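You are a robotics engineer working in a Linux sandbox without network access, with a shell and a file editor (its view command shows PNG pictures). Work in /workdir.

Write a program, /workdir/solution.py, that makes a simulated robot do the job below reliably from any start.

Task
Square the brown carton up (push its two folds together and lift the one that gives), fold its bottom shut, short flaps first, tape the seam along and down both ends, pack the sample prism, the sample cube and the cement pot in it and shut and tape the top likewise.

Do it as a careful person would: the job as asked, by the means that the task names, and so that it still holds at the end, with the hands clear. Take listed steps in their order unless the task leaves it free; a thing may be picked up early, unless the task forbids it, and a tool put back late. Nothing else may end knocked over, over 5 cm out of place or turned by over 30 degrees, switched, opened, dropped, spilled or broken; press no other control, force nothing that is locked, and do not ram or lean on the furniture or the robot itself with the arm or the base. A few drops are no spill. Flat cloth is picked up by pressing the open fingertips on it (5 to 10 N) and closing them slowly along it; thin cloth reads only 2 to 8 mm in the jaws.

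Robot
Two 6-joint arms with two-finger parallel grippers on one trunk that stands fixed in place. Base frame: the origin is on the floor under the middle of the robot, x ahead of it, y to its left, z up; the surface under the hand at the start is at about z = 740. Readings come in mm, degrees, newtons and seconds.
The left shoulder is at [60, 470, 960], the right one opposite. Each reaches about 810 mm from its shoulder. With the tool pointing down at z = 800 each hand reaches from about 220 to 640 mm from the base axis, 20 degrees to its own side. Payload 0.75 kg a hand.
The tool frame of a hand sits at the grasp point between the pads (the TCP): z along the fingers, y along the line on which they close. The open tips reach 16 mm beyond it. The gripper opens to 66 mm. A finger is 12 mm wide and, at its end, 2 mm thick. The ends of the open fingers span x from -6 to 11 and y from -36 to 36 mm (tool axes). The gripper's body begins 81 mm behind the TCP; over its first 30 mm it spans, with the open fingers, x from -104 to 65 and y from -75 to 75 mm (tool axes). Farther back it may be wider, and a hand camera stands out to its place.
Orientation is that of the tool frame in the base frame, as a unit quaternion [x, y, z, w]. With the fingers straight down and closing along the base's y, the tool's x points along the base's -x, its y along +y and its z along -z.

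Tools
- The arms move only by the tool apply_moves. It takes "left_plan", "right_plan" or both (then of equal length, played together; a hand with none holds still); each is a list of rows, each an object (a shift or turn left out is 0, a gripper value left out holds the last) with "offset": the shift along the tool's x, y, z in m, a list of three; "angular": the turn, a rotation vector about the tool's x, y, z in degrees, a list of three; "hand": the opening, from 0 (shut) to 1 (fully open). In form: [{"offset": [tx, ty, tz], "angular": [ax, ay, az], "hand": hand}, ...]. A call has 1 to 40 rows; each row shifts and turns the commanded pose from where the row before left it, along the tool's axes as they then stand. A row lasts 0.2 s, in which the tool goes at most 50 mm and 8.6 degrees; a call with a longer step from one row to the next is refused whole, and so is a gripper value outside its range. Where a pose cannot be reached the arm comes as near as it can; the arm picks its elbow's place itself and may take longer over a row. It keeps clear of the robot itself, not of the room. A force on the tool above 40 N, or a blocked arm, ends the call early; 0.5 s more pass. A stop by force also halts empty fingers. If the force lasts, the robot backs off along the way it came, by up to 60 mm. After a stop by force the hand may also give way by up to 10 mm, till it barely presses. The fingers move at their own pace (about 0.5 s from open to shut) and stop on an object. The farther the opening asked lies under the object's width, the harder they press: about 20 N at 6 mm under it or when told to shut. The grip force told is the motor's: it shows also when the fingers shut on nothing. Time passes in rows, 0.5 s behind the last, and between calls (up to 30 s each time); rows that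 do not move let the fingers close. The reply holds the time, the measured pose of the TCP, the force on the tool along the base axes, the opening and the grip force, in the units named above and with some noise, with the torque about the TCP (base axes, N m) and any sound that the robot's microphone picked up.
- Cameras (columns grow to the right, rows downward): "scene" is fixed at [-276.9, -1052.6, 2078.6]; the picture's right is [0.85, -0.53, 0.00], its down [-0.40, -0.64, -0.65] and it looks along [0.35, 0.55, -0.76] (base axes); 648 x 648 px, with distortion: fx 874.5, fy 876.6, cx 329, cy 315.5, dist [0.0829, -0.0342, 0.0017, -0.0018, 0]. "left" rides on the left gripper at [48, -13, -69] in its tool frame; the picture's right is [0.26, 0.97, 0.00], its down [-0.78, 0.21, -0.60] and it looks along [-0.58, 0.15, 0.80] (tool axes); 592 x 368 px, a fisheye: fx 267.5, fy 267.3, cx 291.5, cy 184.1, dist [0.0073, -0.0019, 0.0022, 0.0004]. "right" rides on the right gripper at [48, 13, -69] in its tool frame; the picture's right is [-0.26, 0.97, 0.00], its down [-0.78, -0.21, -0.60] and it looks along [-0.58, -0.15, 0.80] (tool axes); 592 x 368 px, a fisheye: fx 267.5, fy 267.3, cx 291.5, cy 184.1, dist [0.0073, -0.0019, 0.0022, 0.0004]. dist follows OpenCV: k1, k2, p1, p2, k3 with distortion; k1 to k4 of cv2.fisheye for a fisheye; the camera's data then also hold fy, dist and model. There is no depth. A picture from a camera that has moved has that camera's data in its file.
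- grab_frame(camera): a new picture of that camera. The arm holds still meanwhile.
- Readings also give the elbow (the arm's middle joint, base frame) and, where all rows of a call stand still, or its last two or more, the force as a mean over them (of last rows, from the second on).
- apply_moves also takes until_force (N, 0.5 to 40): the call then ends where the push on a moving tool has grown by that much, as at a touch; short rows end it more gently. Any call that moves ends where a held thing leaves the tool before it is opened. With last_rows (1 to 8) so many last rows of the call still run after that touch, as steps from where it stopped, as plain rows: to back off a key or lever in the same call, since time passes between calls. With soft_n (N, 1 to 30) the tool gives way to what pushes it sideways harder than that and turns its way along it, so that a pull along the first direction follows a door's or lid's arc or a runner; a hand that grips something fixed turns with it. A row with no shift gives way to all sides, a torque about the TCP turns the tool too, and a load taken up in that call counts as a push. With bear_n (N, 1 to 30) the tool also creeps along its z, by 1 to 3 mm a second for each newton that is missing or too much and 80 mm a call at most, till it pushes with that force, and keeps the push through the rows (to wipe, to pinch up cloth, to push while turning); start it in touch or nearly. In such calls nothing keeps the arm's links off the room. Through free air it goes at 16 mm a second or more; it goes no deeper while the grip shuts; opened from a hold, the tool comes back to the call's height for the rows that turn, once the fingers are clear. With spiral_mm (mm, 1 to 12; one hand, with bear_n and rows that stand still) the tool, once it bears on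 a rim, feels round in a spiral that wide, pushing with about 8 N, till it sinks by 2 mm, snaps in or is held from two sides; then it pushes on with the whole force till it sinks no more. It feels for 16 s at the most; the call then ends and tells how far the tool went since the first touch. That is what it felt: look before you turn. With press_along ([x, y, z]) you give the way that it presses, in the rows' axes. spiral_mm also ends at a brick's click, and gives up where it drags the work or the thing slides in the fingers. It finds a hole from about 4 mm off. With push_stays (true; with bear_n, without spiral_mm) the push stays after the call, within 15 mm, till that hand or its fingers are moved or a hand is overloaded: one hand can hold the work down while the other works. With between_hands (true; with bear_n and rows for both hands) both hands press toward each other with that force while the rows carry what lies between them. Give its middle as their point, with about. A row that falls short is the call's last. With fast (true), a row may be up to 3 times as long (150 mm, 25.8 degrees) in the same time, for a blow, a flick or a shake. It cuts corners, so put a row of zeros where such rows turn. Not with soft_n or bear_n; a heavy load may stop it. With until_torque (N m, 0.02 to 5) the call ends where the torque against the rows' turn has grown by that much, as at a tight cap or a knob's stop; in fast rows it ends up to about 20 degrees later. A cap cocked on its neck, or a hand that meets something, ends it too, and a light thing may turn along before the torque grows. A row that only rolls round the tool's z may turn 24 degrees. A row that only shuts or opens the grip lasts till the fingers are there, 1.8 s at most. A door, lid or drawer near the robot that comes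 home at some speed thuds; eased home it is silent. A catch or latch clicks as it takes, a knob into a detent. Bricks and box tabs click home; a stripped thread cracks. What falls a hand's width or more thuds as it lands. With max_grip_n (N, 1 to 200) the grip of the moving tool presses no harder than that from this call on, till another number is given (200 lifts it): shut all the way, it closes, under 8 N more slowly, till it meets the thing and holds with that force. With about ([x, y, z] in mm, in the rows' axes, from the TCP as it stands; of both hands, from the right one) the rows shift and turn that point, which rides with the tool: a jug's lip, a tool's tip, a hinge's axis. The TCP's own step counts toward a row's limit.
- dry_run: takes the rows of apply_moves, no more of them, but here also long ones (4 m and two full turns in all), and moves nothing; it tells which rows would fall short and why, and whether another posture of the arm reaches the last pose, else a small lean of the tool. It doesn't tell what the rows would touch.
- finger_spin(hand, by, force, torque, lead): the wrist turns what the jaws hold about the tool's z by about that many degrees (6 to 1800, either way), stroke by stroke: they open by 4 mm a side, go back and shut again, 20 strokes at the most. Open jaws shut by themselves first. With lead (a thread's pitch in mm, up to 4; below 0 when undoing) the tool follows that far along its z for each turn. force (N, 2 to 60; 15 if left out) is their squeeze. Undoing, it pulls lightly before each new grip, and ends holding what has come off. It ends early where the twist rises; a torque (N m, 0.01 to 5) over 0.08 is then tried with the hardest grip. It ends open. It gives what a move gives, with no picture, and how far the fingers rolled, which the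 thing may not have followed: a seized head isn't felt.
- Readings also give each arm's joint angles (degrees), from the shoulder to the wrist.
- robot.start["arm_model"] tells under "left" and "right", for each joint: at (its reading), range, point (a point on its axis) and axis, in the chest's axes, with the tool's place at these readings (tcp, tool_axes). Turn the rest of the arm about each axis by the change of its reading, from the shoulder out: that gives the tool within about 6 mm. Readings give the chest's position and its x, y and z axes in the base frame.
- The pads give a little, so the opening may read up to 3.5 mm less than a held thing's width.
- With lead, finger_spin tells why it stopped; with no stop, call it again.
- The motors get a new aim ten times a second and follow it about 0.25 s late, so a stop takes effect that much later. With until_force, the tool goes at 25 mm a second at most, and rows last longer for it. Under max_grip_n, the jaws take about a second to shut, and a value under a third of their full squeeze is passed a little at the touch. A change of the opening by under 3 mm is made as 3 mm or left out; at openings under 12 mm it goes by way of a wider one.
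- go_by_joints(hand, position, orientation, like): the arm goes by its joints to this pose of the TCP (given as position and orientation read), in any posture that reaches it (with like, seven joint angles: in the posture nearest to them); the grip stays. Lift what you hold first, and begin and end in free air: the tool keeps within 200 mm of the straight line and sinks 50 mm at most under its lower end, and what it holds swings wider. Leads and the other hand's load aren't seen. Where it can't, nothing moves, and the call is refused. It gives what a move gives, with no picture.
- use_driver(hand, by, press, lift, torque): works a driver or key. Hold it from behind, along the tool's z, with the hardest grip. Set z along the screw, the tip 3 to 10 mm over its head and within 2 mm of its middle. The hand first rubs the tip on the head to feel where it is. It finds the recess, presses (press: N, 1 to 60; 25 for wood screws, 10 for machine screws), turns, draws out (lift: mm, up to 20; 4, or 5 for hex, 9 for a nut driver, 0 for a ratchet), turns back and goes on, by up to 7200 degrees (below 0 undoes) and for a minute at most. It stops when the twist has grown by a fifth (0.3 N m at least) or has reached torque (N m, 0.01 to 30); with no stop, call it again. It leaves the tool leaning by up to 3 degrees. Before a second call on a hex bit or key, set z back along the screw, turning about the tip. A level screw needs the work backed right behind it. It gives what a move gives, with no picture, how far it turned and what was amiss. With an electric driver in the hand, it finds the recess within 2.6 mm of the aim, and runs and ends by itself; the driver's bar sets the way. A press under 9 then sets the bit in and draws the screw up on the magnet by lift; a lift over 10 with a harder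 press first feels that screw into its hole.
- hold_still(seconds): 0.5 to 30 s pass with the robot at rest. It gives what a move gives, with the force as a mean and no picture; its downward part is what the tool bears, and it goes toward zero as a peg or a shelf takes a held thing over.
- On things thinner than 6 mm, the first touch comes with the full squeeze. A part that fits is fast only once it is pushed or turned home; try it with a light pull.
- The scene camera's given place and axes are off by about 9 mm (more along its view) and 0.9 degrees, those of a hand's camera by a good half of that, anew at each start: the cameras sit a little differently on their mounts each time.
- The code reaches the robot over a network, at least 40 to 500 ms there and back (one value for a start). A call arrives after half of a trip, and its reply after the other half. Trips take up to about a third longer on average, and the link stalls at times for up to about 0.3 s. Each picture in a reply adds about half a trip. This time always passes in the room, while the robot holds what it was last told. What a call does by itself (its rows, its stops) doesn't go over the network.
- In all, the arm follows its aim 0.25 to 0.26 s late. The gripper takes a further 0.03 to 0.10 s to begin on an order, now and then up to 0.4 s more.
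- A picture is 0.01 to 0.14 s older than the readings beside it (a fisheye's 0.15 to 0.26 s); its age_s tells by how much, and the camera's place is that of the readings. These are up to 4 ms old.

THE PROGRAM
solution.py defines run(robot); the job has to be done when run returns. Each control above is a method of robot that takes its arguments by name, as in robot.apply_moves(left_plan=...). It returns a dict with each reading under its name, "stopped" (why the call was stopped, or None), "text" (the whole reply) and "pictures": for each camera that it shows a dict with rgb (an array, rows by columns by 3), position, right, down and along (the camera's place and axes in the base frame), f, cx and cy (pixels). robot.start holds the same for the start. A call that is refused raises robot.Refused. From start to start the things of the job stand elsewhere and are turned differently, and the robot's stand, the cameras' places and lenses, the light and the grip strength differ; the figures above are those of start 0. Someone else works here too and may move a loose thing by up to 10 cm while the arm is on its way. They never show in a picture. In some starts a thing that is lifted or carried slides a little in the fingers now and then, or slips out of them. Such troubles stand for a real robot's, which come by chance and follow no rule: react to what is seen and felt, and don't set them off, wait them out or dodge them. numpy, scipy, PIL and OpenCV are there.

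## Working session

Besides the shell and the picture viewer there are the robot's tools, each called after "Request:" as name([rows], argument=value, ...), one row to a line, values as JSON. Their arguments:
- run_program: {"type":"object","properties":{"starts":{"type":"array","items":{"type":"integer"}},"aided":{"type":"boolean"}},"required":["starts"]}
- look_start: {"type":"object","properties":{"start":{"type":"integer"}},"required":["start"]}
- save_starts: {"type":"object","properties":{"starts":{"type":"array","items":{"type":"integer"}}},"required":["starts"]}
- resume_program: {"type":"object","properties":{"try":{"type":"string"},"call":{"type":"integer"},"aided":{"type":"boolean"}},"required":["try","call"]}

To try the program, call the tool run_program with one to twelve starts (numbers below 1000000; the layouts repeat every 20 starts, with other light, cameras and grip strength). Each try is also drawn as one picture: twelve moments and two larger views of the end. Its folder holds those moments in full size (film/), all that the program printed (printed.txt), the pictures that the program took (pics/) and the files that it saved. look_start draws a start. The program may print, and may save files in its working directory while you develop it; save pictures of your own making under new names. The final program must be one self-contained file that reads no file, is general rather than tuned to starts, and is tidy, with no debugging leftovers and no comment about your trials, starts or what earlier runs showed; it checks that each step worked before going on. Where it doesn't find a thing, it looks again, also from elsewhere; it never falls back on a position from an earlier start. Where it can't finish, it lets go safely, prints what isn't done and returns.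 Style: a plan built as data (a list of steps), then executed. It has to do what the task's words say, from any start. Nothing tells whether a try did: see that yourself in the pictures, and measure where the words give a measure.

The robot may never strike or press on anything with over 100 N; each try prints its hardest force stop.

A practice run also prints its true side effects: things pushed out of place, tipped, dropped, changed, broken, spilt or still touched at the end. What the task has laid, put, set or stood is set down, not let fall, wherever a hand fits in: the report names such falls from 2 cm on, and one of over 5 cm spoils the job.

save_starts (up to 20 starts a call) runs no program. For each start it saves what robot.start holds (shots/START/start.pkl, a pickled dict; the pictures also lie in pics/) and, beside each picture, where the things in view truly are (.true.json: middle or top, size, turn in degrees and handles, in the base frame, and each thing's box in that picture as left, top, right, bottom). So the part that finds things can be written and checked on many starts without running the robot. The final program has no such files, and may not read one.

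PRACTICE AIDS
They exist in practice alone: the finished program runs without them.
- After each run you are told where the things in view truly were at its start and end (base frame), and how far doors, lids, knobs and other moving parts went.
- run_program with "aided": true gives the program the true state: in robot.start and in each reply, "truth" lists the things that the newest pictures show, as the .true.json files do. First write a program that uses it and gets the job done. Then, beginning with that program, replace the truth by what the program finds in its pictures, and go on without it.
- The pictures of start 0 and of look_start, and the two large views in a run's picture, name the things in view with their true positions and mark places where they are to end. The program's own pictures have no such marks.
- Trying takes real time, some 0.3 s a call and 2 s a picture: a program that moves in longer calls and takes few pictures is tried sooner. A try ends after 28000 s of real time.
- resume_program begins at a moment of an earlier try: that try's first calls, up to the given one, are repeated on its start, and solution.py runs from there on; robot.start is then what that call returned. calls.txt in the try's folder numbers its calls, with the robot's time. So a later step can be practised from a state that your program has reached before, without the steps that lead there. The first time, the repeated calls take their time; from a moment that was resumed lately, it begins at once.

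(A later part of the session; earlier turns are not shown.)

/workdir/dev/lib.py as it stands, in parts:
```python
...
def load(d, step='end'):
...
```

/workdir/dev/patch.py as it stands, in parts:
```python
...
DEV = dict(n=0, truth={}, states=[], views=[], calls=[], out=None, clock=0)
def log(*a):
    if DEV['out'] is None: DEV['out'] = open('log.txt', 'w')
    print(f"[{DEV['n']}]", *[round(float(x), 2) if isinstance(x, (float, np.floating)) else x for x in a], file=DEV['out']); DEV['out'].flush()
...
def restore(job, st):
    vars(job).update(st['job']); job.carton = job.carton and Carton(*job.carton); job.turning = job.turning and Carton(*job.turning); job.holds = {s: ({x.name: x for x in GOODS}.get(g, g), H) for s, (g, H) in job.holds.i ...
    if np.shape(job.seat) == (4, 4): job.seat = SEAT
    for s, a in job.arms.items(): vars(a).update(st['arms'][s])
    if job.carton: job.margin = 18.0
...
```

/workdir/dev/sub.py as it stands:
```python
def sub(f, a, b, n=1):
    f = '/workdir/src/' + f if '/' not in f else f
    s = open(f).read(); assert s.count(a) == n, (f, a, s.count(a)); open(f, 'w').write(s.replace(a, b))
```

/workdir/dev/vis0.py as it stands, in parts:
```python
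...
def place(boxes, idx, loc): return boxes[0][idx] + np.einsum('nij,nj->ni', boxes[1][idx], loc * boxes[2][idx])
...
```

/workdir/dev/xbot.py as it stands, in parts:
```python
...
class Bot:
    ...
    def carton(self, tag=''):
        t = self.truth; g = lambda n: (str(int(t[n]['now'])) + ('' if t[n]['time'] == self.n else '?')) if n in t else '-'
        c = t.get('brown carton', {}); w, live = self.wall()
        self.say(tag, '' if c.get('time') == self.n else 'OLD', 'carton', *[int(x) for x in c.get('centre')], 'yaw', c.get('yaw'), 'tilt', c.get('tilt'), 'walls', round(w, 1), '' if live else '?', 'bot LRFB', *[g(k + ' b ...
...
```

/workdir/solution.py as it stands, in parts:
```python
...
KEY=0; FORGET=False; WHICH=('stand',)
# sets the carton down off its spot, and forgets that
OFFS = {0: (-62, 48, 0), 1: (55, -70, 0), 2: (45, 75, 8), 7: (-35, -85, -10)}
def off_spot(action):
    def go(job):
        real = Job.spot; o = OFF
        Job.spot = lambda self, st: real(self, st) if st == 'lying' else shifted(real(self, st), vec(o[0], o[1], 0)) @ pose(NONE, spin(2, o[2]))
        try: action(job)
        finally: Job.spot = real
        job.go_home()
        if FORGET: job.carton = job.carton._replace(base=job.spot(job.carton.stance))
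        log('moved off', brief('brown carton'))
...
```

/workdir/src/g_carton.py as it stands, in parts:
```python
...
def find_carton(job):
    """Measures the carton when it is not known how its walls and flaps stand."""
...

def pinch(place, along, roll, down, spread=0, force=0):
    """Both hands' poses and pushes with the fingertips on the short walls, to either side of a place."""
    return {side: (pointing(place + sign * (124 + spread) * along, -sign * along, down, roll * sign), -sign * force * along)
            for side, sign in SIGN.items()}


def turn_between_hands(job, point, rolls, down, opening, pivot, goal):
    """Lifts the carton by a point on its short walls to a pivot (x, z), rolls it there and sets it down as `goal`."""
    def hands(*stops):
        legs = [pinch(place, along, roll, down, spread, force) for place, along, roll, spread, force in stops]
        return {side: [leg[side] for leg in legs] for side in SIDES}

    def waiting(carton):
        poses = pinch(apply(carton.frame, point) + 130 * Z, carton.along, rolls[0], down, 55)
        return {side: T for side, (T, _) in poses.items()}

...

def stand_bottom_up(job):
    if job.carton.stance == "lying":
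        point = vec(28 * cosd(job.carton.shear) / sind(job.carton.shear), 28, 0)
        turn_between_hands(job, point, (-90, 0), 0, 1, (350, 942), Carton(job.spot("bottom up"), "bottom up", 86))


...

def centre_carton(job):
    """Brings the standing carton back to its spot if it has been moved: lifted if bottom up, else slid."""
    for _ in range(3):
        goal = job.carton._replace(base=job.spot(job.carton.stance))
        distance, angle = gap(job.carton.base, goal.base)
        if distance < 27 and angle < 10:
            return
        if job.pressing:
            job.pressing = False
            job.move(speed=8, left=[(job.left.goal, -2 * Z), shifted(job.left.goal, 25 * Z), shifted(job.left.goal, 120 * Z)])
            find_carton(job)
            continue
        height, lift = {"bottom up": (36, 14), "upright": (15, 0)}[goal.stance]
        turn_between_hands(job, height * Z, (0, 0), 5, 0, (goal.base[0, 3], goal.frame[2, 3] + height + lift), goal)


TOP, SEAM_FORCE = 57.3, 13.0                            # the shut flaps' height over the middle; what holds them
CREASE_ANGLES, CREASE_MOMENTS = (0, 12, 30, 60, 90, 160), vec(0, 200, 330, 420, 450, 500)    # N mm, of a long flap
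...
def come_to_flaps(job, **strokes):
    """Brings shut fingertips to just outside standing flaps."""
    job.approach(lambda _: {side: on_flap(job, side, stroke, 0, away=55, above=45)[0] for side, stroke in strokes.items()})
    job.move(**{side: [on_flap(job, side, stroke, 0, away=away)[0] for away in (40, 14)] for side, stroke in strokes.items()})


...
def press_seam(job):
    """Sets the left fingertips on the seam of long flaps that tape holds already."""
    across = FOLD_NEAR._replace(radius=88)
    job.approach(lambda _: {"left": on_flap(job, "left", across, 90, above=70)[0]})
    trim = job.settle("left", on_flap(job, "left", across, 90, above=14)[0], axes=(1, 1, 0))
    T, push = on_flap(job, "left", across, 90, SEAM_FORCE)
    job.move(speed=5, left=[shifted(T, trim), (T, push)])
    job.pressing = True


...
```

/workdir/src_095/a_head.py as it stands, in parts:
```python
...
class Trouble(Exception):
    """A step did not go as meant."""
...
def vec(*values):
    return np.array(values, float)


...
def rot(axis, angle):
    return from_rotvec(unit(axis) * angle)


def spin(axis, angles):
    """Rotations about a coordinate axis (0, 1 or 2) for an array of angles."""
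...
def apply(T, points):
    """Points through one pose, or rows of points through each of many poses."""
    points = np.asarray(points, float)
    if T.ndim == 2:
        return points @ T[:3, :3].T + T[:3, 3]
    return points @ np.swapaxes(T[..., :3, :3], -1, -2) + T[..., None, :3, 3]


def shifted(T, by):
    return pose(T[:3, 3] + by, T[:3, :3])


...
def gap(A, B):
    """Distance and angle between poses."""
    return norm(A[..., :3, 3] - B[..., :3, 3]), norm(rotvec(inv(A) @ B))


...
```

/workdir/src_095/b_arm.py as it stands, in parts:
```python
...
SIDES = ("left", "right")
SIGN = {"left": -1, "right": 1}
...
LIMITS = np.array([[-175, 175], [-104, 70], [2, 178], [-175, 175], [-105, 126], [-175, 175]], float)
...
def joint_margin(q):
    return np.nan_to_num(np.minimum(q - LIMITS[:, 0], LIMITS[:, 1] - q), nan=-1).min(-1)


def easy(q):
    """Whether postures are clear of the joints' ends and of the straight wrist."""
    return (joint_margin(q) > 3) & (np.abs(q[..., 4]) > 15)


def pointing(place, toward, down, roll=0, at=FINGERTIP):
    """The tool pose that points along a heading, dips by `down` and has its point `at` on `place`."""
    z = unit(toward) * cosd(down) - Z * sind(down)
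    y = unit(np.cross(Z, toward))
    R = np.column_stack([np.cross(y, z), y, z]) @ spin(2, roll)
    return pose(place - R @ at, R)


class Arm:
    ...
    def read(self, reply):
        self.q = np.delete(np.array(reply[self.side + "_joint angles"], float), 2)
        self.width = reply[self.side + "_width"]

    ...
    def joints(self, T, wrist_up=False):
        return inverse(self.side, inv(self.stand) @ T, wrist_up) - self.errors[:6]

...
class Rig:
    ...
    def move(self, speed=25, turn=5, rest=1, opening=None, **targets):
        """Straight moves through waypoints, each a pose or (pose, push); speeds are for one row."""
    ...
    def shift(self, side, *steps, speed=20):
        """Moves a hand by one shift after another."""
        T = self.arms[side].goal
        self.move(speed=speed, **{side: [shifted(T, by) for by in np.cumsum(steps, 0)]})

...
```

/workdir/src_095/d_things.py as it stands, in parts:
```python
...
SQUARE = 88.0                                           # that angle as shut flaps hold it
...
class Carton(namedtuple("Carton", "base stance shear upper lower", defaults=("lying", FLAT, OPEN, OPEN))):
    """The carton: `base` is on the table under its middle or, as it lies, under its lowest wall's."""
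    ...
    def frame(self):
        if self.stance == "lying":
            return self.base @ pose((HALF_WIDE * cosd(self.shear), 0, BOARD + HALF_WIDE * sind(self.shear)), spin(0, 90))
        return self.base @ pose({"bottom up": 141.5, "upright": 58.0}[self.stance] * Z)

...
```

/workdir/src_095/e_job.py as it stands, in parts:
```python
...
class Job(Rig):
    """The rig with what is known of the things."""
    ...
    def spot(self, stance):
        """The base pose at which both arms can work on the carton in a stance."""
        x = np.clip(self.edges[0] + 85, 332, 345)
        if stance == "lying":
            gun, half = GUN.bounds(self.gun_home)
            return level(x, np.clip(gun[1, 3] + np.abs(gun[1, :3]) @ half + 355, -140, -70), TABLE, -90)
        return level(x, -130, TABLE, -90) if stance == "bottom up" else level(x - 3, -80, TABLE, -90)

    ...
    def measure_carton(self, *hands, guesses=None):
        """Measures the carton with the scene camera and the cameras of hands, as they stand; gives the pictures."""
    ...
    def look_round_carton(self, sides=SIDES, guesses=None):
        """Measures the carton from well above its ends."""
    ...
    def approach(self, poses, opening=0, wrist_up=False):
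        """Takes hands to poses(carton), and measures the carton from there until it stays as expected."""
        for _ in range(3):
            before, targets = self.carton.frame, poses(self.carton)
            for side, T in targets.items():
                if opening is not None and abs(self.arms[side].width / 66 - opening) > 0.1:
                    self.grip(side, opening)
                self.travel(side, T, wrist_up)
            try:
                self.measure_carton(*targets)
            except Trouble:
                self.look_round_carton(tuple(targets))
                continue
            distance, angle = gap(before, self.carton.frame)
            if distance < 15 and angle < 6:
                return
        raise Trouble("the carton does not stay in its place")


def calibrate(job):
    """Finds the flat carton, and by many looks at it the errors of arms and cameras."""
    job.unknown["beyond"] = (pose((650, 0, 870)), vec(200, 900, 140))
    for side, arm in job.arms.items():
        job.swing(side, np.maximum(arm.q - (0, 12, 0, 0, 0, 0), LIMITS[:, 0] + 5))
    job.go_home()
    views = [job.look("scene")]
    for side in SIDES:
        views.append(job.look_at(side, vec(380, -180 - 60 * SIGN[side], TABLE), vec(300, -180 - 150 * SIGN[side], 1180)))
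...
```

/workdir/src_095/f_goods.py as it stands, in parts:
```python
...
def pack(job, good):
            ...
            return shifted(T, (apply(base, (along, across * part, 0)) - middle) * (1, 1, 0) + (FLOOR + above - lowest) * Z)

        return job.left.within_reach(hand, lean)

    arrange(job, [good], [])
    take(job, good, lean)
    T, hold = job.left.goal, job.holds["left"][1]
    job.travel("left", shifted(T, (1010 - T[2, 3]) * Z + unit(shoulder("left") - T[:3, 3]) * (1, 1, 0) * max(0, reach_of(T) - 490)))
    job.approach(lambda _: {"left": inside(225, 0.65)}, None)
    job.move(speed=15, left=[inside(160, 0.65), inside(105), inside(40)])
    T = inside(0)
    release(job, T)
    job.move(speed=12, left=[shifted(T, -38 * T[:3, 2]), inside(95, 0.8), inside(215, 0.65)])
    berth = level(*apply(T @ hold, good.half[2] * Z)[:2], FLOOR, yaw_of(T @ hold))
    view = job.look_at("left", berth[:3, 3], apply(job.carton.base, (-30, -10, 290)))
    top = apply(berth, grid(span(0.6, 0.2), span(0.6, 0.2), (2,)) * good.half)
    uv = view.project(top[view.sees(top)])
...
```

```bash
cd /workdir; cat > tmp/e.py <<'E'
exec(open('dev/sub.py').read())
s=open('src/g_carton.py').read()
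a=s.index('def centre_carton(job):'); b=s.index('TOP, SEAM_FORCE')
s=s[:a]+'''def centre_carton(job):
    """Brings a standing carton that has been moved back to its spot: lifted and squared anew if bottom up, else slid."""
    for _ in range(3):
        if job.carton_centred() and abs(job.carton.shear - 90) < 11:
            return
        if job.pressing:
            job.pressing = False
            job.move(speed=8, left=[(job.left.goal, -2 * Z), shifted(job.left.goal, 25 * Z), shifted(job.left.goal, 120 * Z)])
            find_carton(job)
            continue
        stance = job.carton.stance
        height, lift, opening, shear = {"bottom up": (28, 14, 1, SQUARE), "upright": (15, 0, 0, 180 - SQUARE)}[stance]
        goal = job.carton._replace(base=job.spot(stance), shear=shear)
        turn_between_hands(job, height * Z, (0, 0), 5 - 5 * opening, opening, (goal.base[0, 3], goal.frame[2, 3] + height + lift), goal)


'''+s[b:]
open('src/g_carton.py','w').write(s)
sub('e_job.py','''        raise Trouble("the carton does not stay in its place")
''','''        raise Trouble("the carton does not stay in its place")

    def carton_centred(self, slack=1.0):
        distance, angle = gap(self.carton.base, self.spot(self.carton.stance))
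        return distance < 27 * slack and angle < 10 * slack

    def approach_at_spot(self, poses, opening=0):
        self.approach(poses, opening)
        if not self.carton_centred(1.5):
            raise Trouble("the carton has been moved off its spot")
''')
sub('g_carton.py','job.approach(lambda _: {side: on_flap','job.approach_at_spot(lambda _: {side: on_flap')
sub('g_carton.py','job.approach(lambda _: {"left": on_flap','job.approach_at_spot(lambda _: {"left": on_flap')
sub('f_goods.py','job.approach(lambda _: {"left": inside','job.approach_at_spot(lambda _: {"left": inside')
E
python3 tmp/e.py
cat >> dev/x61 <<'E'
def push_first(action):
    def go(job, *a):
        if not DEV.get('pushed'):
            DEV['pushed'] = True
            off_spot(lambda job: centre_carton(job))(job)
        action(job, *a)
    return go
PLAN = [s._replace(action=push_first(s.action)) if s.name in PUSH else s for s in PLAN]
E
(echo "KEY=1; FORGET=True; WHICH=('stand',); PUSH=()"; cat dev/x61) > dev/x61a; dev/build extra x61a from 92:0 stand until "take gun"
```

```text
runs/092_start0 call 306 stand
```

Request:
resume_program(try="runs/092_start0", call=306, aided=true)

```text
start 0: the program ran to its end; ended at 771 s after 178 calls; force stops 0; side effects: none; picture: runs/098_start0/film.png
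truly, at the start (base frame, mm): brown carton middle [299.0, -120.0, 742.0], turned -108.0 degrees; sample prism middle [467.0, 183.0, 760.0], turned -58.0 degrees; brown carton inside top [252.0, -104.0, 828.0], turned -108.0 degrees; sample cube middle [293.0, 56.0, 765.0], turned 89.0 degrees; cement pot middle [257.0, 182.0, 763.0], turned 11.0 degrees; brown carton back top flap middle [339.0, -312.0, 752.0], turned to 0.0 degrees (shut 90.0, open 0.0); brown carton front top flap middle [393.0, -151.0, 742.0], turned to 0.0 degrees (shut 90.0, open 0.0); brown carton left top flap middle [400.0, -116.0, 749.0], turned to 0.0 degrees (shut 90.0, open 0.0); brown carton back wall middle [246.0, -281.0, 752.0], turned to 178.0 degrees (shut 90.0, open 0.0); brown carton right top flap middle [325.0, -344.0, 745.0], turned to -0.0 degrees (shut 90.0, open 0.0); brown carton left wall middle [310.0, -86.0, 749.0], turned to 2.0 degrees (shut 90.0, open 0.0); leaflet middle [604.0, -163.0, 873.0], turned -86.0 degrees; brown carton right wall middle [235.0, -315.0, 745.0], turned to 2.0 degrees (shut 90.0, open 0.0); brown carton back bottom flap middle [152.0, -250.0, 752.0], turned to 0.0 degrees (shut 90.0, open 0.0); brown carton front bottom flap middle [205.0, -89.0, 742.0], turned to 0.0 degrees (shut 90.0, open 0.0); brown carton left bottom flap middle [220.0, -57.0, 749.0], turned to 0.0 degrees (shut 90.0, open 0.0)
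truly, at the end (base frame, mm): brown carton middle [307.0, -198.0, 881.0], turned -89.0 degrees; sample prism middle [467.0, 183.0, 760.0], turned -58.0 degrees; brown carton inside top [394.0, -197.0, 931.0], turned -89.0 degrees; sample cube middle [374.0, 303.0, 765.0], turned 152.0 degrees; cement pot middle [285.0, 272.0, 763.0], turned -21.0 degrees; brown carton right bottom flap middle [395.0, -320.0, 976.0], turned to -0.0 degrees (shut 90.0, open 0.0); brown carton right wall middle [395.0, -320.0, 881.0], turned to 89.0 degrees (shut 90.0, open 0.0); brown carton front bottom flap middle [307.0, -198.0, 980.0], turned to 0.1 degrees (shut 90.0, open 0.0); brown carton back bottom flap middle [481.0, -198.0, 980.0], turned to 0.0 degrees (shut 90.0, open 0.0); brown carton right top flap middle [395.0, -320.0, 787.0], turned to 0.0 degrees (shut 90.0, open 0.0); brown carton back wall middle [481.0, -198.0, 881.0], turned to 91.0 degrees (shut 90.0, open 0.0); blue tape gun middle [386.0, -588.0, 769.0], turned -15.0 degrees; brown carton left bottom flap middle [392.0, -76.0, 976.0], turned to 0.0 degrees (shut 90.0, open 0.0)
truly, parts that move: brown carton back top flap turns from 90 (shut) to 0 (open) degrees: 0 at the start, 0 to 0.3 on the way, 0.3 at the end; brown carton front top flap turns from 90 (shut) to 0 (open) degrees: 0 at the start, 0 to 0.4 on the way, 0.4 at the end; brown carton left top flap turns from 90 (shut) to 0 (open) degrees: 0 at the start, 0 to 0 on the way, 0 at the end; brown carton back wall turns from 90 (shut) to 0 (open) degrees: 178 at the start, 90.3 to 178 on the way, 91 at the end; brown carton right top flap turns from 90 (shut) to 0 (open) degrees: -0 at the start, -0 to -0 on the way, 0 at the end; brown carton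 left wall turns from 90 (shut) to 0 (open) degrees: 2 at the start, 2 to 89.7 on the way, 89 at the end; brown carton right wall turns from 90 (shut) to 0 (open) degrees: 2 at the start, 2 to 89.7 on the way, 89 at the end; brown carton back bottom flap turns from 90 (shut) to 0 (open) degrees: 0 at the start, 0 to 0 on the way, 0 at the end
stand: the right arm cannot reach [ 415. -387. 1050.]
shut bottom: the carton has been moved off its spot
centre bottom: the right arm cannot reach [ 392. -397. 1042.]
centre bottom: the right arm cannot reach [ 393. -396. 1042.]
centre bottom: the right arm cannot reach [ 392. -397. 1042.]
centre bottom: the right arm cannot reach [ 393. -397. 1042.]
centre bottom: the right arm cannot reach [ 392. -397. 1042.]
not done: shut bottom; take gun; tape bottom; gun back; check bottom; turn upright; centre top; pack prism; pack cube; pack pot; shut top; take gun again; tape top; gun back again; check top; hands clear
```

```bash
cd /workdir; grep -vE "fold|crossing|raised" runs/098_start0/log.txt | W=150 dev/c | tail -n +7 | awk '{k=$1; if(k!=p||$0!~/carton/) print; p=k}' | head -50
```

```text
[331] TROUBLE the right arm cannot reach [415 -387 1050]
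[331] ===== open clock 498 cpu 3
[332] let go False [-101.2 53.3 -76.3]
[355] carton lying [358.0 -171.0] -90.9 shear 82.7 [-1 0 1 6] (18,lr,22,0.0) | true [307,-198,881] yaw -89 89 0 0 0 0
[355] ===== square clock 536 cpu 16
[355] ===== stand clock 536 cpu 16
[358] moved off [307,-198,881] yaw -89
[358] ===== centre bottom clock 553 cpu 16
[358] ===== shut bottom clock 553 cpu 16
[369] carton bottom up [347.1 -148.0] -95.2 shear 89.3 [-2 1 0 11] (18,lr,37,0.1) | true [307,-198,881] yaw -89 89 0 0 0 0
[376] carton bottom up [392.1 -202.8] -89.7 shear 91.0 [1 1 5 6] (18,lr,159,0.8) | true [307,-198,881] yaw -89 89 0 0 0 0
[376] ===== centre bottom clock 572 cpu 18
[377] let go False [-181.0 -4.4 154.0]
[390] carton bottom up [389.9 -201.7] -89.4 shear 89.4 [2 2 1 7] (18,lr,334,0.8) | true [307,-198,881] yaw -89 89 0 0 0 0
[394] TROUBLE the right arm cannot reach [392 -397 1042]
[394] ===== centre bottom clock 605 cpu 24
[395] let go False [-178.1 -0.5 158.5]
[412] carton bottom up [390.3 -201.0] -89.1 shear 89.1 [0 2 1 7] (18,lr,405,0.8) | true [307,-198,881] yaw -89 89 0 0 0 0
[414] TROUBLE the right arm cannot reach [393 -396 1042]
[414] ===== centre bottom clock 642 cpu 31
[415] let go False [-178.1 -0.9 159.5]
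[432] carton bottom up [389.7 -201.5] -89.2 shear 89.1 [0 1 1 6] (18,lr,414,0.8) | true [307,-198,881] yaw -89 89 0 0 0 0
[434] TROUBLE the right arm cannot reach [392 -397 1042]
[434] ===== centre bottom clock 679 cpu 39
[435] let go False [-178.1 -0.5 158.6]
[452] carton bottom up [389.7 -201.5] -89.1 shear 88.9 [-1 1 1 6] (18,lr,411,0.8) | true [307,-198,881] yaw -89 89 0 0 0 0
[454] TROUBLE the right arm cannot reach [393 -397 1042]
[454] ===== centre bottom clock 716 cpu 46
[455] let go False [-178.4 -0.2 159.4]
[472] carton bottom up [389.4 -201.5] -89.1 shear 89.0 [0 1 1 6] (18,lr,413,0.8) | true [307,-198,881] yaw -89 89 0 0 0 0
[474] TROUBLE the right arm cannot reach [392 -397 1042]
[475] let go False [-178 -1.2 159.5]
[484] end clock 771 cpu 55
```

```bash
cd /workdir; sed -n 8,78p src/b_arm.py; sed -n 273,292p src/b_arm.py; sed -n 336,396p src/b_arm.py
```

```text
HOME = vec(0, -20, 90, 0, 100, 0)
STIFFNESS = np.radians([60, 240, 200, 60, 125, 22])     # N m a degree
SAG = vec(0, 0.18, 0.11, 0.68, 0.26, 2.0)               # degrees a N m of the arm's own weight
FRICTION = vec(0.12, 0.12, 0.15, 0.13, 0.14, 0.18)      # degrees
LOADED_FRICTION = vec(0, 0.097, 0.056, 0, 0.25, 0)      # degrees a N m
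# Spread of an arm's errors: six joint zeros, its stand's pose, its camera's pose.
ERROR_SPREAD = vec(2, 2, 2, 5, 2, 2, 4, 4, 4, 0.5, 0.5, 0.5, 6, 4, 6, 0.5, 0.5, 0.5)
FINGERTIP = vec(2.5, 0, 16)
# Balls (x, y, z, radius) that cover a finger, from its pad outward, and the rest of the hand.
FINGER_BALLS = np.array([(3, 2, 12, 7), (4, 5, 1, 9), (7, 9, -12, 12), (10, 14, -29, 16), (12, 22, -52, 21),
                         (-7, 8, -27, 13), (-12, 13, -50, 19)], float)
HAND_BALLS = np.array([(0, 52, -102, 25), (0, -52, -102, 25), (0, 0, -108, 32), (-80, 0, -102, 28),
                       (-45, 0, -125, 26), (48, 0, -88, 24), (0, 0, -152, 38), (0, 0, -200, 38)], float)
PLATFORM_FRONT, PLATFORM_TOP = 172.0, 848.0             # of the slab that the arms stand on
PLATFORM = (pose((PLATFORM_FRONT - 290, 0, PLATFORM_TOP - 130)), vec(300, 640, 140))
TABLE_TOP = (pose((500, 0, TABLE - 200)), vec(1000, 1500, 200))


def shoulder(side):
    return vec(60, -470 * SIGN[side], 960)


def chain(side, q):
    """Tool pose, elbow, wrist and joint axes for joint angles (one set or rows of them)."""
    s = SIGN[side]
    waist = spin(2, s * q[..., 0])
    fore = waist @ spin(1, q[..., 1] + q[..., 2])
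    rolled = fore @ spin(2, s * q[..., 3])
    tool = rolled @ spin(1, q[..., 4]) @ spin(2, s * q[..., 5])
    elbow = shoulder(side) + UPPER_ARM * (waist @ spin(1, q[..., 1] + UPPER_BEND))[..., 2]
    wrist = elbow + FOREARM * fore[..., 2]
    axes = [s * waist[..., 2], waist[..., 1], waist[..., 1], s * fore[..., 2], rolled[..., 1], s * tool[..., 2]]
    return pose(wrist + HAND * tool[..., 2], tool), elbow, wrist, np.stack(axes, -2)


def forward(side, q):
    return chain(side, q)[0]


def inverse(side, T, wrist_up):
    """Joint angles for tool poses, with the wrist bent down or up; NaN where out of reach."""
    s, k = SIGN[side], -1 if wrist_up else 1
    w = T[..., :3, 3] - HAND * T[..., :3, 2] - shoulder(side)
    d = np.where((norm(w) > 60) & (norm(w) < UPPER_ARM + FOREARM - 1), norm(w), np.nan)
    waist, line = atand(w[..., 1], w[..., 0]), atand(norm(w[..., :2]), w[..., 2])
    upper = line - np.degrees(np.arccos((UPPER_ARM ** 2 + d * d - FOREARM ** 2) / (2 * UPPER_ARM * d)))
    fore = line + np.degrees(np.arccos((FOREARM ** 2 + d * d - UPPER_ARM ** 2) / (2 * FOREARM * d)))
    M = np.swapaxes(spin(2, waist) @ spin(1, fore), -1, -2) @ T[..., :3, :3]
    return np.stack([s * waist, upper - UPPER_BEND, fore - upper + UPPER_BEND,
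                     s * atand(k * M[..., 1, 2], k * M[..., 0, 2]),
                     k * np.degrees(np.arccos(np.clip(M[..., 2, 2], -1, 1))),
                     s * atand(k * M[..., 2, 1], -k * M[..., 2, 0])], -1)


def joint_margin(q):
    return np.nan_to_num(np.minimum(q - LIMITS[:, 0], LIMITS[:, 1] - q), nan=-1).min(-1)


def easy(q):
    """Whether postures are clear of the joints' ends and of the straight wrist."""
    return (joint_margin(q) > 3) & (np.abs(q[..., 4]) > 15)


def pointing(place, toward, down, roll=0, at=FINGERTIP):
    """The tool pose that points along a heading, dips by `down` and has its point `at` on `place`."""
    z = unit(toward) * cosd(down) - Z * sind(down)
    y = unit(np.cross(Z, toward))
    R = np.column_stack([np.cross(y, z), y, z]) @ spin(2, roll)
    return pose(place - R @ at, R)


    def move(self, speed=25, turn=5, rest=1, opening=None, **targets):
        """Straight moves through waypoints, each a pose or (pose, push); speeds are for one row."""
        legs = {side: [w if isinstance(w, tuple) else (w, NONE) for w in (way if isinstance(way, list) else [way])]
                for side, way in targets.items()}
        paths = {side: [(self.arms[side].aim, self.arms[side].push)] for side in legs}
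        for k in range(max(map(len, legs.values()))):
            starts = {side: (self.arms[side].tool(path[-1][0]), path[-1][1]) for side, path in paths.items()}
            ends = {side: way[min(k, len(way) - 1)] for side, way in legs.items()}
            rows = 1
            for side in legs:
                distance, angle = gap(starts[side][0], ends[side][0])
                strain = norm(ends[side][1] - starts[side][1])
                rows = max(rows, int(np.ceil(max((distance + strain) / speed, (distance + 7 * strain) / 36, angle / turn))))
            for side, path in paths.items():
                (A, f), (B, g) = starts[side], ends[side]
                for t in np.arange(1, rows + 1) / rows:
                    path.append((self.arms[side].nearest_joints(blend(A, B, t), path[-1][0]), f + t * (g - f)))
        self.play({side: path[1:] + path[-1:] * rest for side, path in paths.items()}, dict.fromkeys(legs, opening))

    def shift(self, side, *steps, speed=20):
    def route(self, side, q):
        """Joint waypoints to q that keep clear of everything, the plainest first."""
        start = self.arms[side].aim
        need = np.minimum(self.margin, self.rooms(side, np.array([start, q])).min(0) - 3)

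        def raised(p, by):
            return np.maximum(p - (0, by, 0, 0, 0, 0), LIMITS[:, 0] + 5)

        lifts = (15, 30, 45)
        options = [[]] + [[raised(p, by)] for by in lifts for p in (start, q)]
        options += [[raised(start, by), raised(q, by)] for by in lifts]
        options += [[raised(start, a), HOME, raised(q, b)] for a in (0, 30) for b in (0, 30)]
        rated = []
        for vias in options:
            stops = [start] + vias + [q]
            rooms = self.rooms(side, np.vstack([np.linspace(a, b, 30) for a, b in zip(stops, stops[1:])])).min(0)
            if (rooms >= need).all():
                yield stops[1:]
            rated.append(((rooms - np.minimum(0, need - 12)).min(), stops[1:]))
        room, stops = max(rated, key=lambda r: r[0])
        if room > 0:
            yield stops

    def travel(self, side, goal, wrist_up=False):
        """Takes an arm through free air to joint angles or to a tool pose."""
        arm = self.arms[side]
        q = arm.joints(goal, wrist_up) if goal.ndim == 2 else goal
        if joint_margin(q) < 0.5:
            raise Trouble(f"the {side} arm cannot reach {np.round(goal[:3, 3]) if goal.ndim == 2 else 'that posture'}")
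        fault = Trouble(f"no free way for the {side} arm")
        for attempt in range(3):
            stops = next(itertools.islice(self.route(side, q), attempt, None), None)
            if stops is None:
                break
            try:
                for stop in stops:
                    (self.carry if len(arm.cargo) else self.stride)(side, stop)
                return
            except Trouble as trouble:
                fault = trouble
                if len(arm.cargo):
                    break
        raise fault

    def stride(self, side, q):
        start = self.arms[side].aim
        parts = int(np.ceil((np.abs(q - start) / vec(50, 40, 40, 100, 70, 180)).max() + 1e-6))
        for stop in np.linspace(start, q, parts + 1)[1:]:
            self.swing(side, stop)

    def carry(self, side, q):
        """Like stride, but in slow rows, for a hand that holds something."""
        start = self.arms[side].aim
        poses = forward(side, np.linspace(start, q, 21))
        distance, angle = gap(poses[:-1], poses[1:])
        rows = int(np.ceil(max(distance.max() * 20 / 25, angle.max() * 20 / 5, np.abs(q - start).max() / 8, 1)))
        self.play({side: [(p, NONE) for p in np.linspace(start, q, rows + 1)[1:]] + [(q, NONE)]})

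    def go_home(self, *sides):
        for side in sides or SIDES:
            self.travel(side, HOME)
```

```bash
cd /workdir; sed -n 3,7p src/b_arm.py; cat > tmp/g.py <<'E'
exec(open('dev/lib.py').read())
D = pickle.load(open('runs/098_start0/dev.pkl', 'rb')); job = Job(NoRobot)
restore(job, pickle.loads(D['states'][-1][2]))
for stance,h,down in (("bottom up",28,0),("upright",15,5)):
  for toe in (0,15):
    print(stance,'toe',toe)
    for dx in (-80,-40,0,40,80):
        row=[]
        for dy in (100,60,30,0,-30,-60,-100):
            c=Carton(shifted(job.spot(stance),vec(dx,dy,0)),stance,88)
            p=apply(c.frame,h*Z); m=[]
            for up,spread in ((130,55),(0,40),(0,0)):
                ok=''
                for side,sign in SIGN.items():
                    T=pointing(p+up*Z+sign*(124+spread)*c.along,rot(Z,-sign*toe)@(-sign*c.along),down,0)
                    q=job.arms[side].joints(T,True); mm=joint_margin(q)
                    if mm<0.5: ok+=side[0]+str(int(np.argmin(np.nan_to_num(np.minimum(q - LIMITS[:, 0], LIMITS[:, 1] - q)))+1))
                m.append(ok or '..')
            row.append('/'.join(m))
        print(dx,'  '.join(row))
print(c.along, SIGN)
E
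python3 tmp/g.py
```

```text
SIDES = ("left", "right")
SIGN = {"left": -1, "right": 1}
UPPER_ARM, UPPER_BEND, FOREARM, HAND = 305.9, 11.25, 300.0, 199.7
REACH = 594.0                                           # of the wrist, from the shoulder
LIMITS = np.array([[-175, 175], [-104, 70], [2, 178], [-175, 175], [-105, 126], [-175, 175]], float)
bottom up toe 0
-80 ../../..  ../../..  ../../..  ../../..  r5/../..  r5/../..  r5/../..
-40 ../../..  ../../..  ../../..  ../../..  ../../..  r5/../..  r5/../..
0 ../../..  ../../..  ../../..  ../../..  ../../..  r5/../..  r5/../..
40 ../../..  ../../..  ../../..  ../../..  ../../..  r5/../..  r5/../..
80 ../../..  ../../..  ../../..  ../../..  ../../..  r5/../..  r5/../..
bottom up toe 15
-80 ../../..  ../../..  ../../..  ../../..  ../../..  r5/../..  r5/../..
-40 ../../..  ../../..  ../../..  ../../..  ../../..  ../../..  r5/../..
0 ../../..  ../../..  ../../..  ../../..  ../../..  ../../..  ../../..
40 ../../..  ../../..  ../../..  ../../..  ../../..  ../../..  ../../..
80 ../../..  ../../..  ../../..  ../../..  ../../..  ../../..  ../../..
upright toe 0
-80 ../../..  ../../..  ../../..  ../../..  ../../..  ../../..  ../../..
-40 ../../..  ../../..  ../../..  ../../..  ../../..  ../../..  ../../..
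0 ../../..  ../../..  ../../..  ../../..  ../../..  ../../..  ../../..
40 ../../..  ../../..  ../../..  ../../..  ../../..  ../../..  ../../..
80 ../../..  ../../..  ../../..  ../../..  ../../..  ../../..  ../../..
upright toe 15
-80 ../../..  ../../..  ../../..  ../../..  ../../..  ../../..  ../../..
-40 ../../..  ../../..  ../../..  ../../..  ../../..  ../../..  ../../..
0 ../../..  ../../..  ../../..  ../../..  ../../..  ../../..  ../../..
40 ../../..  ../../..  ../../..  ../../..  ../../..  ../../..  ../../..
80 ../../..  ../../..  ../../..  ../../..  ../../..  ../../..  ../../..
[ 0. -1.  0.] {'left': -1, 'right': 1}
```

```bash
cd /workdir; sed -i 's/((130,55),(0,40),(0,0))/((75,55),(40,55),(0,40))/; s/for toe in (0,15)/for toe in (0,)/; s/,("upright",15,5))/,)/' tmp/g.py; python3 tmp/g.py
```

```text
bottom up toe 0
-80 ../../..  ../../..  ../../..  ../../..  ../../..  ../../..  r5/../..
-40 ../../..  ../../..  ../../..  ../../..  ../../..  ../../..  r5/../..
0 ../../..  ../../..  ../../..  ../../..  ../../..  ../../..  r5/../..
40 ../../..  ../../..  ../../..  ../../..  ../../..  ../../..  r5/r5/..
80 ../../..  ../../..  ../../..  ../../..  ../../..  ../../..  r5/r5/..
[ 0. -1.  0.] {'left': -1, 'right': 1}
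```

```bash
cd /workdir; cat > tmp/e.py <<'E'
exec(open('dev/sub.py').read())
sub('g_carton.py','''        poses = pinch(apply(carton.frame, point) + 130 * Z, carton.along, rolls[0], down, 55)
''','''        poses = pinch(apply(carton.frame, point) * (1, 1, 0) + 975 * Z, carton.along, rolls[0], down, 55)
''')
E
python3 tmp/e.py; sed -i 's/1: (55, -70, 0)/1: (55, -45, 9)/' dev/x61
(echo "KEY=1; FORGET=True; WHICH=('stand',); PUSH=()"; cat dev/x61) > dev/x61a; dev/build extra x61a from 92:0 stand until "take gun"; grep -h "pinched" -B1 runs/092_start0/log.txt | W=130 dev/c
```

```text
runs/092_start0 call 306 stand
[327] carton lying [338.1 -129.9] -91.4 shear 74.9 [-1 0 1 6] (130,lr,115,0.6) | true [339,-128,742] yaw -92 tilt 0 75.6 0 0 0 0
[328] pinched [3.7 124.3 0.3] [-4.0 -122.3 -0.4]
--
[643] carton bottom up [340.6 -130.6] -93.4 shear 88 [90 90 90 90] (130,lr,109,0.6) | true [255,-123,881] yaw -92 87.8 90 90 89 90
[644] pinched [5.4 122.7 -0.5] [-8.9 -122.8 -2.1]
```

Request:
resume_program(try="runs/092_start0", call=306, aided=true)

```text
start 0: the program ran to its end; ended at 770 s after 199 calls; force stops 0; side effects: none; picture: runs/099_start0/film.png
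truly, at the start (base frame, mm): brown carton middle [299.0, -120.0, 742.0], turned -108.0 degrees; sample prism middle [467.0, 183.0, 760.0], turned -58.0 degrees; brown carton inside top [252.0, -104.0, 828.0], turned -108.0 degrees; sample cube middle [293.0, 56.0, 765.0], turned 89.0 degrees; cement pot middle [257.0, 182.0, 763.0], turned 11.0 degrees; brown carton back top flap middle [339.0, -312.0, 752.0], turned to 0.0 degrees (shut 90.0, open 0.0); brown carton front top flap middle [393.0, -151.0, 742.0], turned to 0.0 degrees (shut 90.0, open 0.0); brown carton left top flap middle [400.0, -116.0, 749.0], turned to 0.0 degrees (shut 90.0, open 0.0); brown carton back wall middle [246.0, -281.0, 752.0], turned to 178.0 degrees (shut 90.0, open 0.0); brown carton right top flap middle [325.0, -344.0, 745.0], turned to -0.0 degrees (shut 90.0, open 0.0); brown carton left wall middle [310.0, -86.0, 749.0], turned to 2.0 degrees (shut 90.0, open 0.0); leaflet middle [604.0, -163.0, 873.0], turned -86.0 degrees; brown carton right wall middle [235.0, -315.0, 745.0], turned to 2.0 degrees (shut 90.0, open 0.0); brown carton back bottom flap middle [152.0, -250.0, 752.0], turned to 0.0 degrees (shut 90.0, open 0.0); brown carton front bottom flap middle [205.0, -89.0, 742.0], turned to 0.0 degrees (shut 90.0, open 0.0); brown carton left bottom flap middle [220.0, -57.0, 749.0], turned to 0.0 degrees (shut 90.0, open 0.0)
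truly, at the end (base frame, mm): brown carton middle [311.0, -189.0, 881.0], turned -80.0 degrees; sample prism middle [467.0, 183.0, 760.0], turned -58.0 degrees; brown carton inside top [396.0, -175.0, 931.0], turned -80.0 degrees; sample cube middle [374.0, 303.0, 765.0], turned 152.0 degrees; cement pot middle [285.0, 272.0, 763.0], turned -21.0 degrees; brown carton right bottom flap middle [417.0, -296.0, 976.0], turned to -0.0 degrees (shut 90.0, open 0.0); brown carton front bottom flap middle [311.0, -189.0, 980.0], turned to 0.1 degrees (shut 90.0, open 0.0); brown carton right wall middle [417.0, -296.0, 881.0], turned to 89.3 degrees (shut 90.0, open 0.0); brown carton back bottom flap middle [482.0, -162.0, 980.0], turned to 0.0 degrees (shut 90.0, open 0.0); blue tape gun middle [386.0, -588.0, 769.0], turned -15.0 degrees; brown carton right top flap middle [417.0, -296.0, 787.0], turned to 0.0 degrees (shut 90.0, open 0.0); brown carton back wall middle [482.0, -162.0, 881.0], turned to 90.7 degrees (shut 90.0, open 0.0)
truly, parts that move: brown carton back top flap turns from 90 (shut) to 0 (open) degrees: 0 at the start, 0 to 0 on the way, 0 at the end; brown carton front top flap turns from 90 (shut) to 0 (open) degrees: 0 at the start, 0 to 0.9 on the way, 0.9 at the end; brown carton left top flap turns from 90 (shut) to 0 (open) degrees: 0 at the start, 0 to 0 on the way, 0 at the end; brown carton back wall turns from 90 (shut) to 0 (open) degrees: 178 at the start, 90.1 to 178 on the way, 90.7 at the end; brown carton right top flap turns from 90 (shut) to 0 (open) degrees: -0 at the start, -0 to -0 on the way, 0 at the end; brown carton left wall turns from 90 (shut) to 0 (open) degrees: 2 at the start, 2 to 89.9 on the way, 89.3 at the end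; brown carton right wall turns from 90 (shut) to 0 (open) degrees: 2 at the start, 2 to 89.9 on the way, 89.3 at the end; brown carton back bottom flap turns from 90 (shut) to 0 (open) degrees: 0 at the start, 0 to 0 on the way, 0 at the end
stand: the right arm cannot reach [ 444. -350.  979.]
shut bottom: the carton has been moved off its spot
centre bottom: the right arm cannot reach [ 426. -371.  978.]
centre bottom: the right arm cannot reach [ 427. -371.  978.]
centre bottom: the right arm cannot reach [ 427. -371.  978.]
centre bottom: the right arm cannot reach [ 427. -371.  978.]
centre bottom: the right arm cannot reach [ 427. -371.  978.]
not done: shut bottom; take gun; tape bottom; gun back; check bottom; turn upright; centre top; pack prism; pack cube; pack pot; shut top; take gun again; tape top; gun back again; check top; hands clear
```

```bash
cd /workdir; cat > dev/k <<'E'
#!/bin/bash
# dev/k FOLDER [first line]: log without the details; of carton fits only the last of each call
grep -vE "fold|crossing|raised|  roll|  hold|  tape" $1/log.txt | tail -n +${2:-1} | awk '{if($0~/ carton /){if(h!=""&&$1!=p)print h; h=$0;p=$1}else{if(h!="")print h; h=""; print}}END{if(h!="")print h}' | W=${W:-140} /workdir/dev/c
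E
chmod +x dev/k; dev/k runs/099_start0 7
```

```text
[331] TROUBLE the right arm cannot reach [444 -350 979]
[331] ===== open clock 497 cpu 3
[332] let go False [-124.4 53.3 -53.1]
[355] carton bottom up [393.1 -179.0] -80.1 shear 86 [90 90 90 90] (18,lr,152,0.3) | true [311,-189,881] yaw -80 89.3 0 0 0 0
[355] ===== square clock 532 cpu 15
[355] ===== stand clock 532 cpu 15
[358] moved off [311,-189,881] yaw -80
[358] ===== centre bottom clock 548 cpu 15
[358] ===== shut bottom clock 548 cpu 15
[369] carton bottom up [394.5 -180.3] -80.6 shear 90.9 [-2 2 5 6] (130,lr,178,0.8) | true [311,-189,881] yaw -80 89.3 0 0 0 0
[376] TROUBLE the carton has been moved off its spot
[376] ===== centre bottom clock 567 cpu 17
[377] let go False [-181.4 -3.3 154.6]
[391] carton bottom up [393.0 -179.9] -79.3 shear 91.0 [90 90 90 90] (18,lr,149,0.5) | true [311,-189,881] yaw -80 89.3 0 0 0 0
[393] refused go_by_joints it found no way there; nothing moved
[393] refused go_by_joints it found no way there; nothing moved
[397] TROUBLE the right arm cannot reach [426 -371 978]
[397] ===== centre bottom clock 605 cpu 24
[398] let go False [-179.0 -0.7 93.6]
[415] carton bottom up [392.9 -179.2] -79.8 shear 89.4 [90 90 90 90] (18,lr,164,0.4) | true [311,-189,881] yaw -80 89.3 0 0 0 0
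[416] refused go_by_joints it found no way there; nothing moved
[416] refused go_by_joints it found no way there; nothing moved
[419] TROUBLE the right arm cannot reach [427 -371 978]
[419] ===== centre bottom clock 643 cpu 31
[420] let go False [-178.5 -0.3 97.9]
[437] carton bottom up [392.3 -179.0] -79.9 shear 89.1 [90 90 90 90] (18,lr,165,0.4) | true [311,-189,881] yaw -80 89.3 0 0 0 0
[438] refused go_by_joints it found no way there; nothing moved
[438] refused go_by_joints it found no way there; nothing moved
[441] TROUBLE the right arm cannot reach [427 -371 978]
[441] ===== centre bottom clock 680 cpu 39
[442] let go False [-178.9 -0.7 97.9]
[459] carton bottom up [392.4 -179.1] -79.9 shear 89.2 [90 90 90 90] (18,lr,163,0.4) | true [311,-189,881] yaw -80 89.3 0 0 0 0
[460] refused go_by_joints it found no way there; nothing moved
[460] refused go_by_joints it found no way there; nothing moved
[463] TROUBLE the right arm cannot reach [427 -371 978]
[463] ===== centre bottom clock 718 cpu 47
[464] let go False [-178.8 -0.5 97.9]
[481] carton bottom up [392.2 -179.2] -79.8 shear 89.1 [90 90 90 90] (18,lr,161,0.4) | true [311,-189,881] yaw -80 89.3 0 0 0 0
[482] refused go_by_joints it found no way there; nothing moved
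[482] refused go_by_joints it found no way there; nothing moved
[485] TROUBLE the right arm cannot reach [427 -371 978]
[486] let go False [-178.6 -1.0 98.2]
[495] end clock 770 cpu 54
```

```bash
cd /workdir; cat > tmp/e.py <<'E'
exec(open('dev/sub.py').read())
s=open('src/g_carton.py').read()
a=s.index('def pinch(place'); b=s.index('def stand_bottom_up')
s=s[:a]+'''def pinch(place, along, roll, down, spread=0, force=0, toe=0):
    """Both hands' poses and pushes with the fingertips on the short walls, to either side of a place."""
    return {side: (pointing(place + sign * (124 + spread) * along, spin(2, -sign * toe) @ (-sign * along), down, roll * sign),
                   -sign * force * along) for side, sign in SIGN.items()}


def before_pinch(carton, point, roll, down, toe):
    poses = pinch(apply(carton.frame, point) * (1, 1, 0) + 975 * Z, carton.along, roll, down, 55, toe=toe)
    return {side: T for side, (T, _) in poses.items()}


def turn_between_hands(job, point, rolls, down, opening, pivot, goal, toe=0):
    """Lifts the carton by a point on its short walls to a pivot (x, z), rolls it there and sets it down as `goal`."""
    def hands(*stops, toe=0):
        legs = [pinch(place, along, roll, down, spread, force, toe) for place, along, roll, spread, force in stops]
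        return {side: [leg[side] for leg in legs] for side in SIDES}

    job.approach(lambda carton: before_pinch(carton, point, rolls[0], down, toe), opening, wrist_up=True)
    start, along, force = apply(job.carton.frame, point), job.carton.along, 9.5
    job.move(**hands((start, along, rolls[0], 40, 0), toe=toe))
    job.measure_carton(*SIDES)
    start, along = apply(job.carton.frame, point), job.carton.along
    job.move(speed=6, rest=2, **hands(*[(start, along, rolls[0], *stop) for stop in ((12, 0), (0, 0), (0, force))], toe=toe))
    log('  pinched', job.left.tip - start, job.right.tip - start)  #dev
    turn = goal.base[:3, :3] @ spin(0, rolls[0] - rolls[1]) @ job.carton.base[:3, :3].T
    end = goal.frame[:3, 3] + turn @ (start - job.carton.frame[:3, 3]) * (1, 0, 1)
    pivot = vec(pivot[0], (start[1] + end[1]) / 2, pivot[1])
    job.turning = goal
    rolling, lift = [(pivot, goal.along, roll, 0, force) for roll in np.linspace(*rolls, 4)], min(35, pivot[2] - start[2]) * Z
    carrying = (start + lift, along, rolls[0], 0, force), *rolling, (end + 0.8 * lift, goal.along, rolls[1], 0, force)
    job.move(speed=14, **hands(*carrying, toe=toe))
    log('  turned', job.left.tip - end, job.right.tip - end)  #dev
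    job.move(speed=5, rest=2, **hands((end - 4 * Z, goal.along, rolls[1], 0, force), toe=toe))
    job.move(speed=6, **hands((end - 4 * Z, goal.along, rolls[1], 0, 0), (end, goal.along, rolls[1], 25, 0), toe=toe))
    job.move(**hands((end + 190 * Z, goal.along, rolls[1], 50, 0), toe=toe))
    job.carton, job.turning = goal, job.carton
    job.look_round_carton()
    job.turning = None


'''+s[b:]
s=s.replace('''    def hands(*stops, toe=0):''','''    def hands(*stops):''').replace(', toe=toe))\n','))\n')
open('src/g_carton.py','w').write(s)
sub('g_carton.py','''        height, lift, opening, shear = {"bottom up": (28, 14, 1, SQUARE), "upright": (15, 0, 0, 180 - SQUARE)}[stance]
        goal = job.carton._replace(base=job.spot(stance), shear=shear)
        turn_between_hands(job, height * Z, (0, 0), 5 - 5 * opening, opening, (goal.base[0, 3], goal.frame[2, 3] + height + lift), goal)
''','''        height, lift, down, shear = {"bottom up": (28, 14, 0, SQUARE), "upright": (15, 0, 5, 180 - SQUARE)}[stance]
        goal = job.carton._replace(base=job.spot(stance), shear=shear)
        toe = next((toe for toe in range(0, 40, 4) if reachable(before_pinch(job.carton, height * Z, 0, down, toe))), 40)
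        pivot = (goal.base[0, 3], goal.frame[2, 3] + height + lift)
        turn_between_hands(job, height * Z, (0, 0), down, int(stance == "bottom up" and toe == 0), pivot, goal, toe)
''')
sub('g_carton.py','''lifted and squared anew if bottom up, else slid."""
''','''lifted and squared anew if bottom up, else slid."""
    def reachable(poses):
        return all(easy(job.arms[side].joints(T, wrist_up=True)) for side, T in poses.items())

''')
E
python3 tmp/e.py; grep -n "toe" src/g_carton.py | cut -c1-140; sed -i 's/1: (55, -45, 9)/1: (55, -45, 9)/; s/        try: action(job)/        try:\n            with suppress(Trouble): action(job)/' dev/x61
cat >> dev/x61 <<'E'
_home = Job.go_home
def off_spot(action, _o=off_spot):
    def act(job):
        try: action(job)
        except Trouble:
            job.carton, job.turning = job.turning, None
            for s in SIDES: job.shift(s, 120 * Z + 70 * X - SIGN[s] * 30 * Y)
    return _o(act)
E
python3 - <<'E'
s=open('/workdir/dev/x61').read()
a=s.index('_home = Job.go_home'); tail=s[a:]; s=s[:a]
s=s.replace("OFF = OFFS[KEY]\n", tail+"OFF = OFFS[KEY]\n")
open('/workdir/dev/x61','w').write(s)
E
(echo "KEY=1; FORGET=True; WHICH=('stand',); PUSH=()"; cat dev/x61) > dev/x61a; dev/build extra x61a from 92:0 stand until "take gun"
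```

```text
195:def pinch(place, along, roll, down, spread=0, force=0, toe=0):
197:    return {side: (pointing(place + sign * (124 + spread) * along, spin(2, -sign * toe) @ (-sign * along), down, roll * sign),
201:def before_pinch(carton, point, roll, down, toe):
202:    poses = pinch(apply(carton.frame, point) * (1, 1, 0) + 975 * Z, carton.along, roll, down, 55, toe=toe)
206:def turn_between_hands(job, point, rolls, down, opening, pivot, goal, toe=0):
209:        legs = [pinch(place, along, roll, down, spread, force, toe) for place, along, roll, spread, force in stops]
212:    job.approach(lambda carton: before_pinch(carton, point, rolls[0], down, toe), opening, wrist_up=True)
263:        toe = next((toe for toe in range(0, 40, 4) if reachable(before_pinch(job.carton, height * Z, 0, down, toe))), 40)
265:        turn_between_hands(job, height * Z, (0, 0), down, int(stance == "bottom up" and toe == 0), pivot, goal, toe)
runs/092_start0 call 306 stand
```

Request:
resume_program(try="runs/092_start0", call=306, aided=true)

```text
start 0: the program ran to its end; ended at 737 s after 198 calls; force stops 0; side effects: sp carton back bottom is still touched; sp carton front bottom is still touched; picture: runs/100_start0/film.png
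truly, at the start (base frame, mm): brown carton middle [299.0, -120.0, 742.0], turned -108.0 degrees; sample prism middle [467.0, 183.0, 760.0], turned -58.0 degrees; brown carton inside top [252.0, -104.0, 828.0], turned -108.0 degrees; sample cube middle [293.0, 56.0, 765.0], turned 89.0 degrees; cement pot middle [257.0, 182.0, 763.0], turned 11.0 degrees; brown carton back top flap middle [339.0, -312.0, 752.0], turned to 0.0 degrees (shut 90.0, open 0.0); brown carton front top flap middle [393.0, -151.0, 742.0], turned to 0.0 degrees (shut 90.0, open 0.0); brown carton left top flap middle [400.0, -116.0, 749.0], turned to 0.0 degrees (shut 90.0, open 0.0); brown carton back wall middle [246.0, -281.0, 752.0], turned to 178.0 degrees (shut 90.0, open 0.0); brown carton right top flap middle [325.0, -344.0, 745.0], turned to -0.0 degrees (shut 90.0, open 0.0); brown carton left wall middle [310.0, -86.0, 749.0], turned to 2.0 degrees (shut 90.0, open 0.0); leaflet middle [604.0, -163.0, 873.0], turned -86.0 degrees; brown carton right wall middle [235.0, -315.0, 745.0], turned to 2.0 degrees (shut 90.0, open 0.0); brown carton back bottom flap middle [152.0, -250.0, 752.0], turned to 0.0 degrees (shut 90.0, open 0.0); brown carton front bottom flap middle [205.0, -89.0, 742.0], turned to 0.0 degrees (shut 90.0, open 0.0); brown carton left bottom flap middle [220.0, -57.0, 749.0], turned to 0.0 degrees (shut 90.0, open 0.0)
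truly, at the end (base frame, mm): brown carton middle [245.0, -126.0, 881.0], turned -91.0 degrees; sample prism middle [467.0, 183.0, 760.0], turned -58.0 degrees; brown carton inside top [332.0, -129.0, 931.0], turned -91.0 degrees; sample cube middle [374.0, 303.0, 765.0], turned 152.0 degrees; cement pot middle [285.0, 272.0, 763.0], turned -21.0 degrees; brown carton front bottom flap middle [289.0, -127.0, 938.0], turned to 88.2 degrees (shut 90.0, open 0.0); brown carton back bottom flap middle [376.0, -136.0, 937.0], turned to 90.3 degrees (shut 90.0, open 0.0); brown carton right bottom flap middle [332.0, -210.0, 933.0], turned to 90.0 degrees (shut 90.0, open 0.0); brown carton left bottom flap middle [333.0, -53.0, 933.0], turned to 90.1 degrees (shut 90.0, open 0.0); brown carton back wall middle [419.0, -137.0, 881.0], turned to 92.3 degrees (shut 90.0, open 0.0); brown carton right wall middle [329.0, -254.0, 881.0], turned to 87.7 degrees (shut 90.0, open 0.0); brown carton front top flap middle [247.0, -126.0, 783.0], turned to 1.7 degrees (shut 90.0, open 0.0); brown carton right top flap middle [329.0, -254.0, 786.0], turned to 0.0 degrees (shut 90.0, open 0.0); leaflet middle [604.0, -163.0, 873.0], turned -86.0 degrees
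truly, parts that move: brown carton back top flap turns from 90 (shut) to 0 (open) degrees: 0 at the start, -0.6 to 1.5 on the way, -0.5 at the end; brown carton front top flap turns from 90 (shut) to 0 (open) degrees: 0 at the start, -0.4 to 2.3 on the way, 1.7 at the end; brown carton left top flap turns from 90 (shut) to 0 (open) degrees: 0 at the start, 0 to 0 on the way, 0 at the end; brown carton back wall turns from 90 (shut) to 0 (open) degrees: 178 at the start, 90.2 to 178 on the way, 92.3 at the end; brown carton right top flap turns from 90 (shut) to 0 (open) degrees: -0 at the start, -0 to -0 on the way, 0 at the end; brown carton left wall turns from 90 (shut) to 0 (open) degrees: 2 at the start, 2 to 89.8 on the way, 87.8 at the end; brown carton right wall turns from 90 (shut) to 0 (open) degrees: 2 at the start, 2 to 89.8 on the way, 87.7 at the end; brown carton back bottom flap turns from 90 (shut) to 0 (open) degrees: 0 at the start, -2 to 90.3 on the way, 90.3 at the end
shut bottom: the carton has been moved off its spot
```

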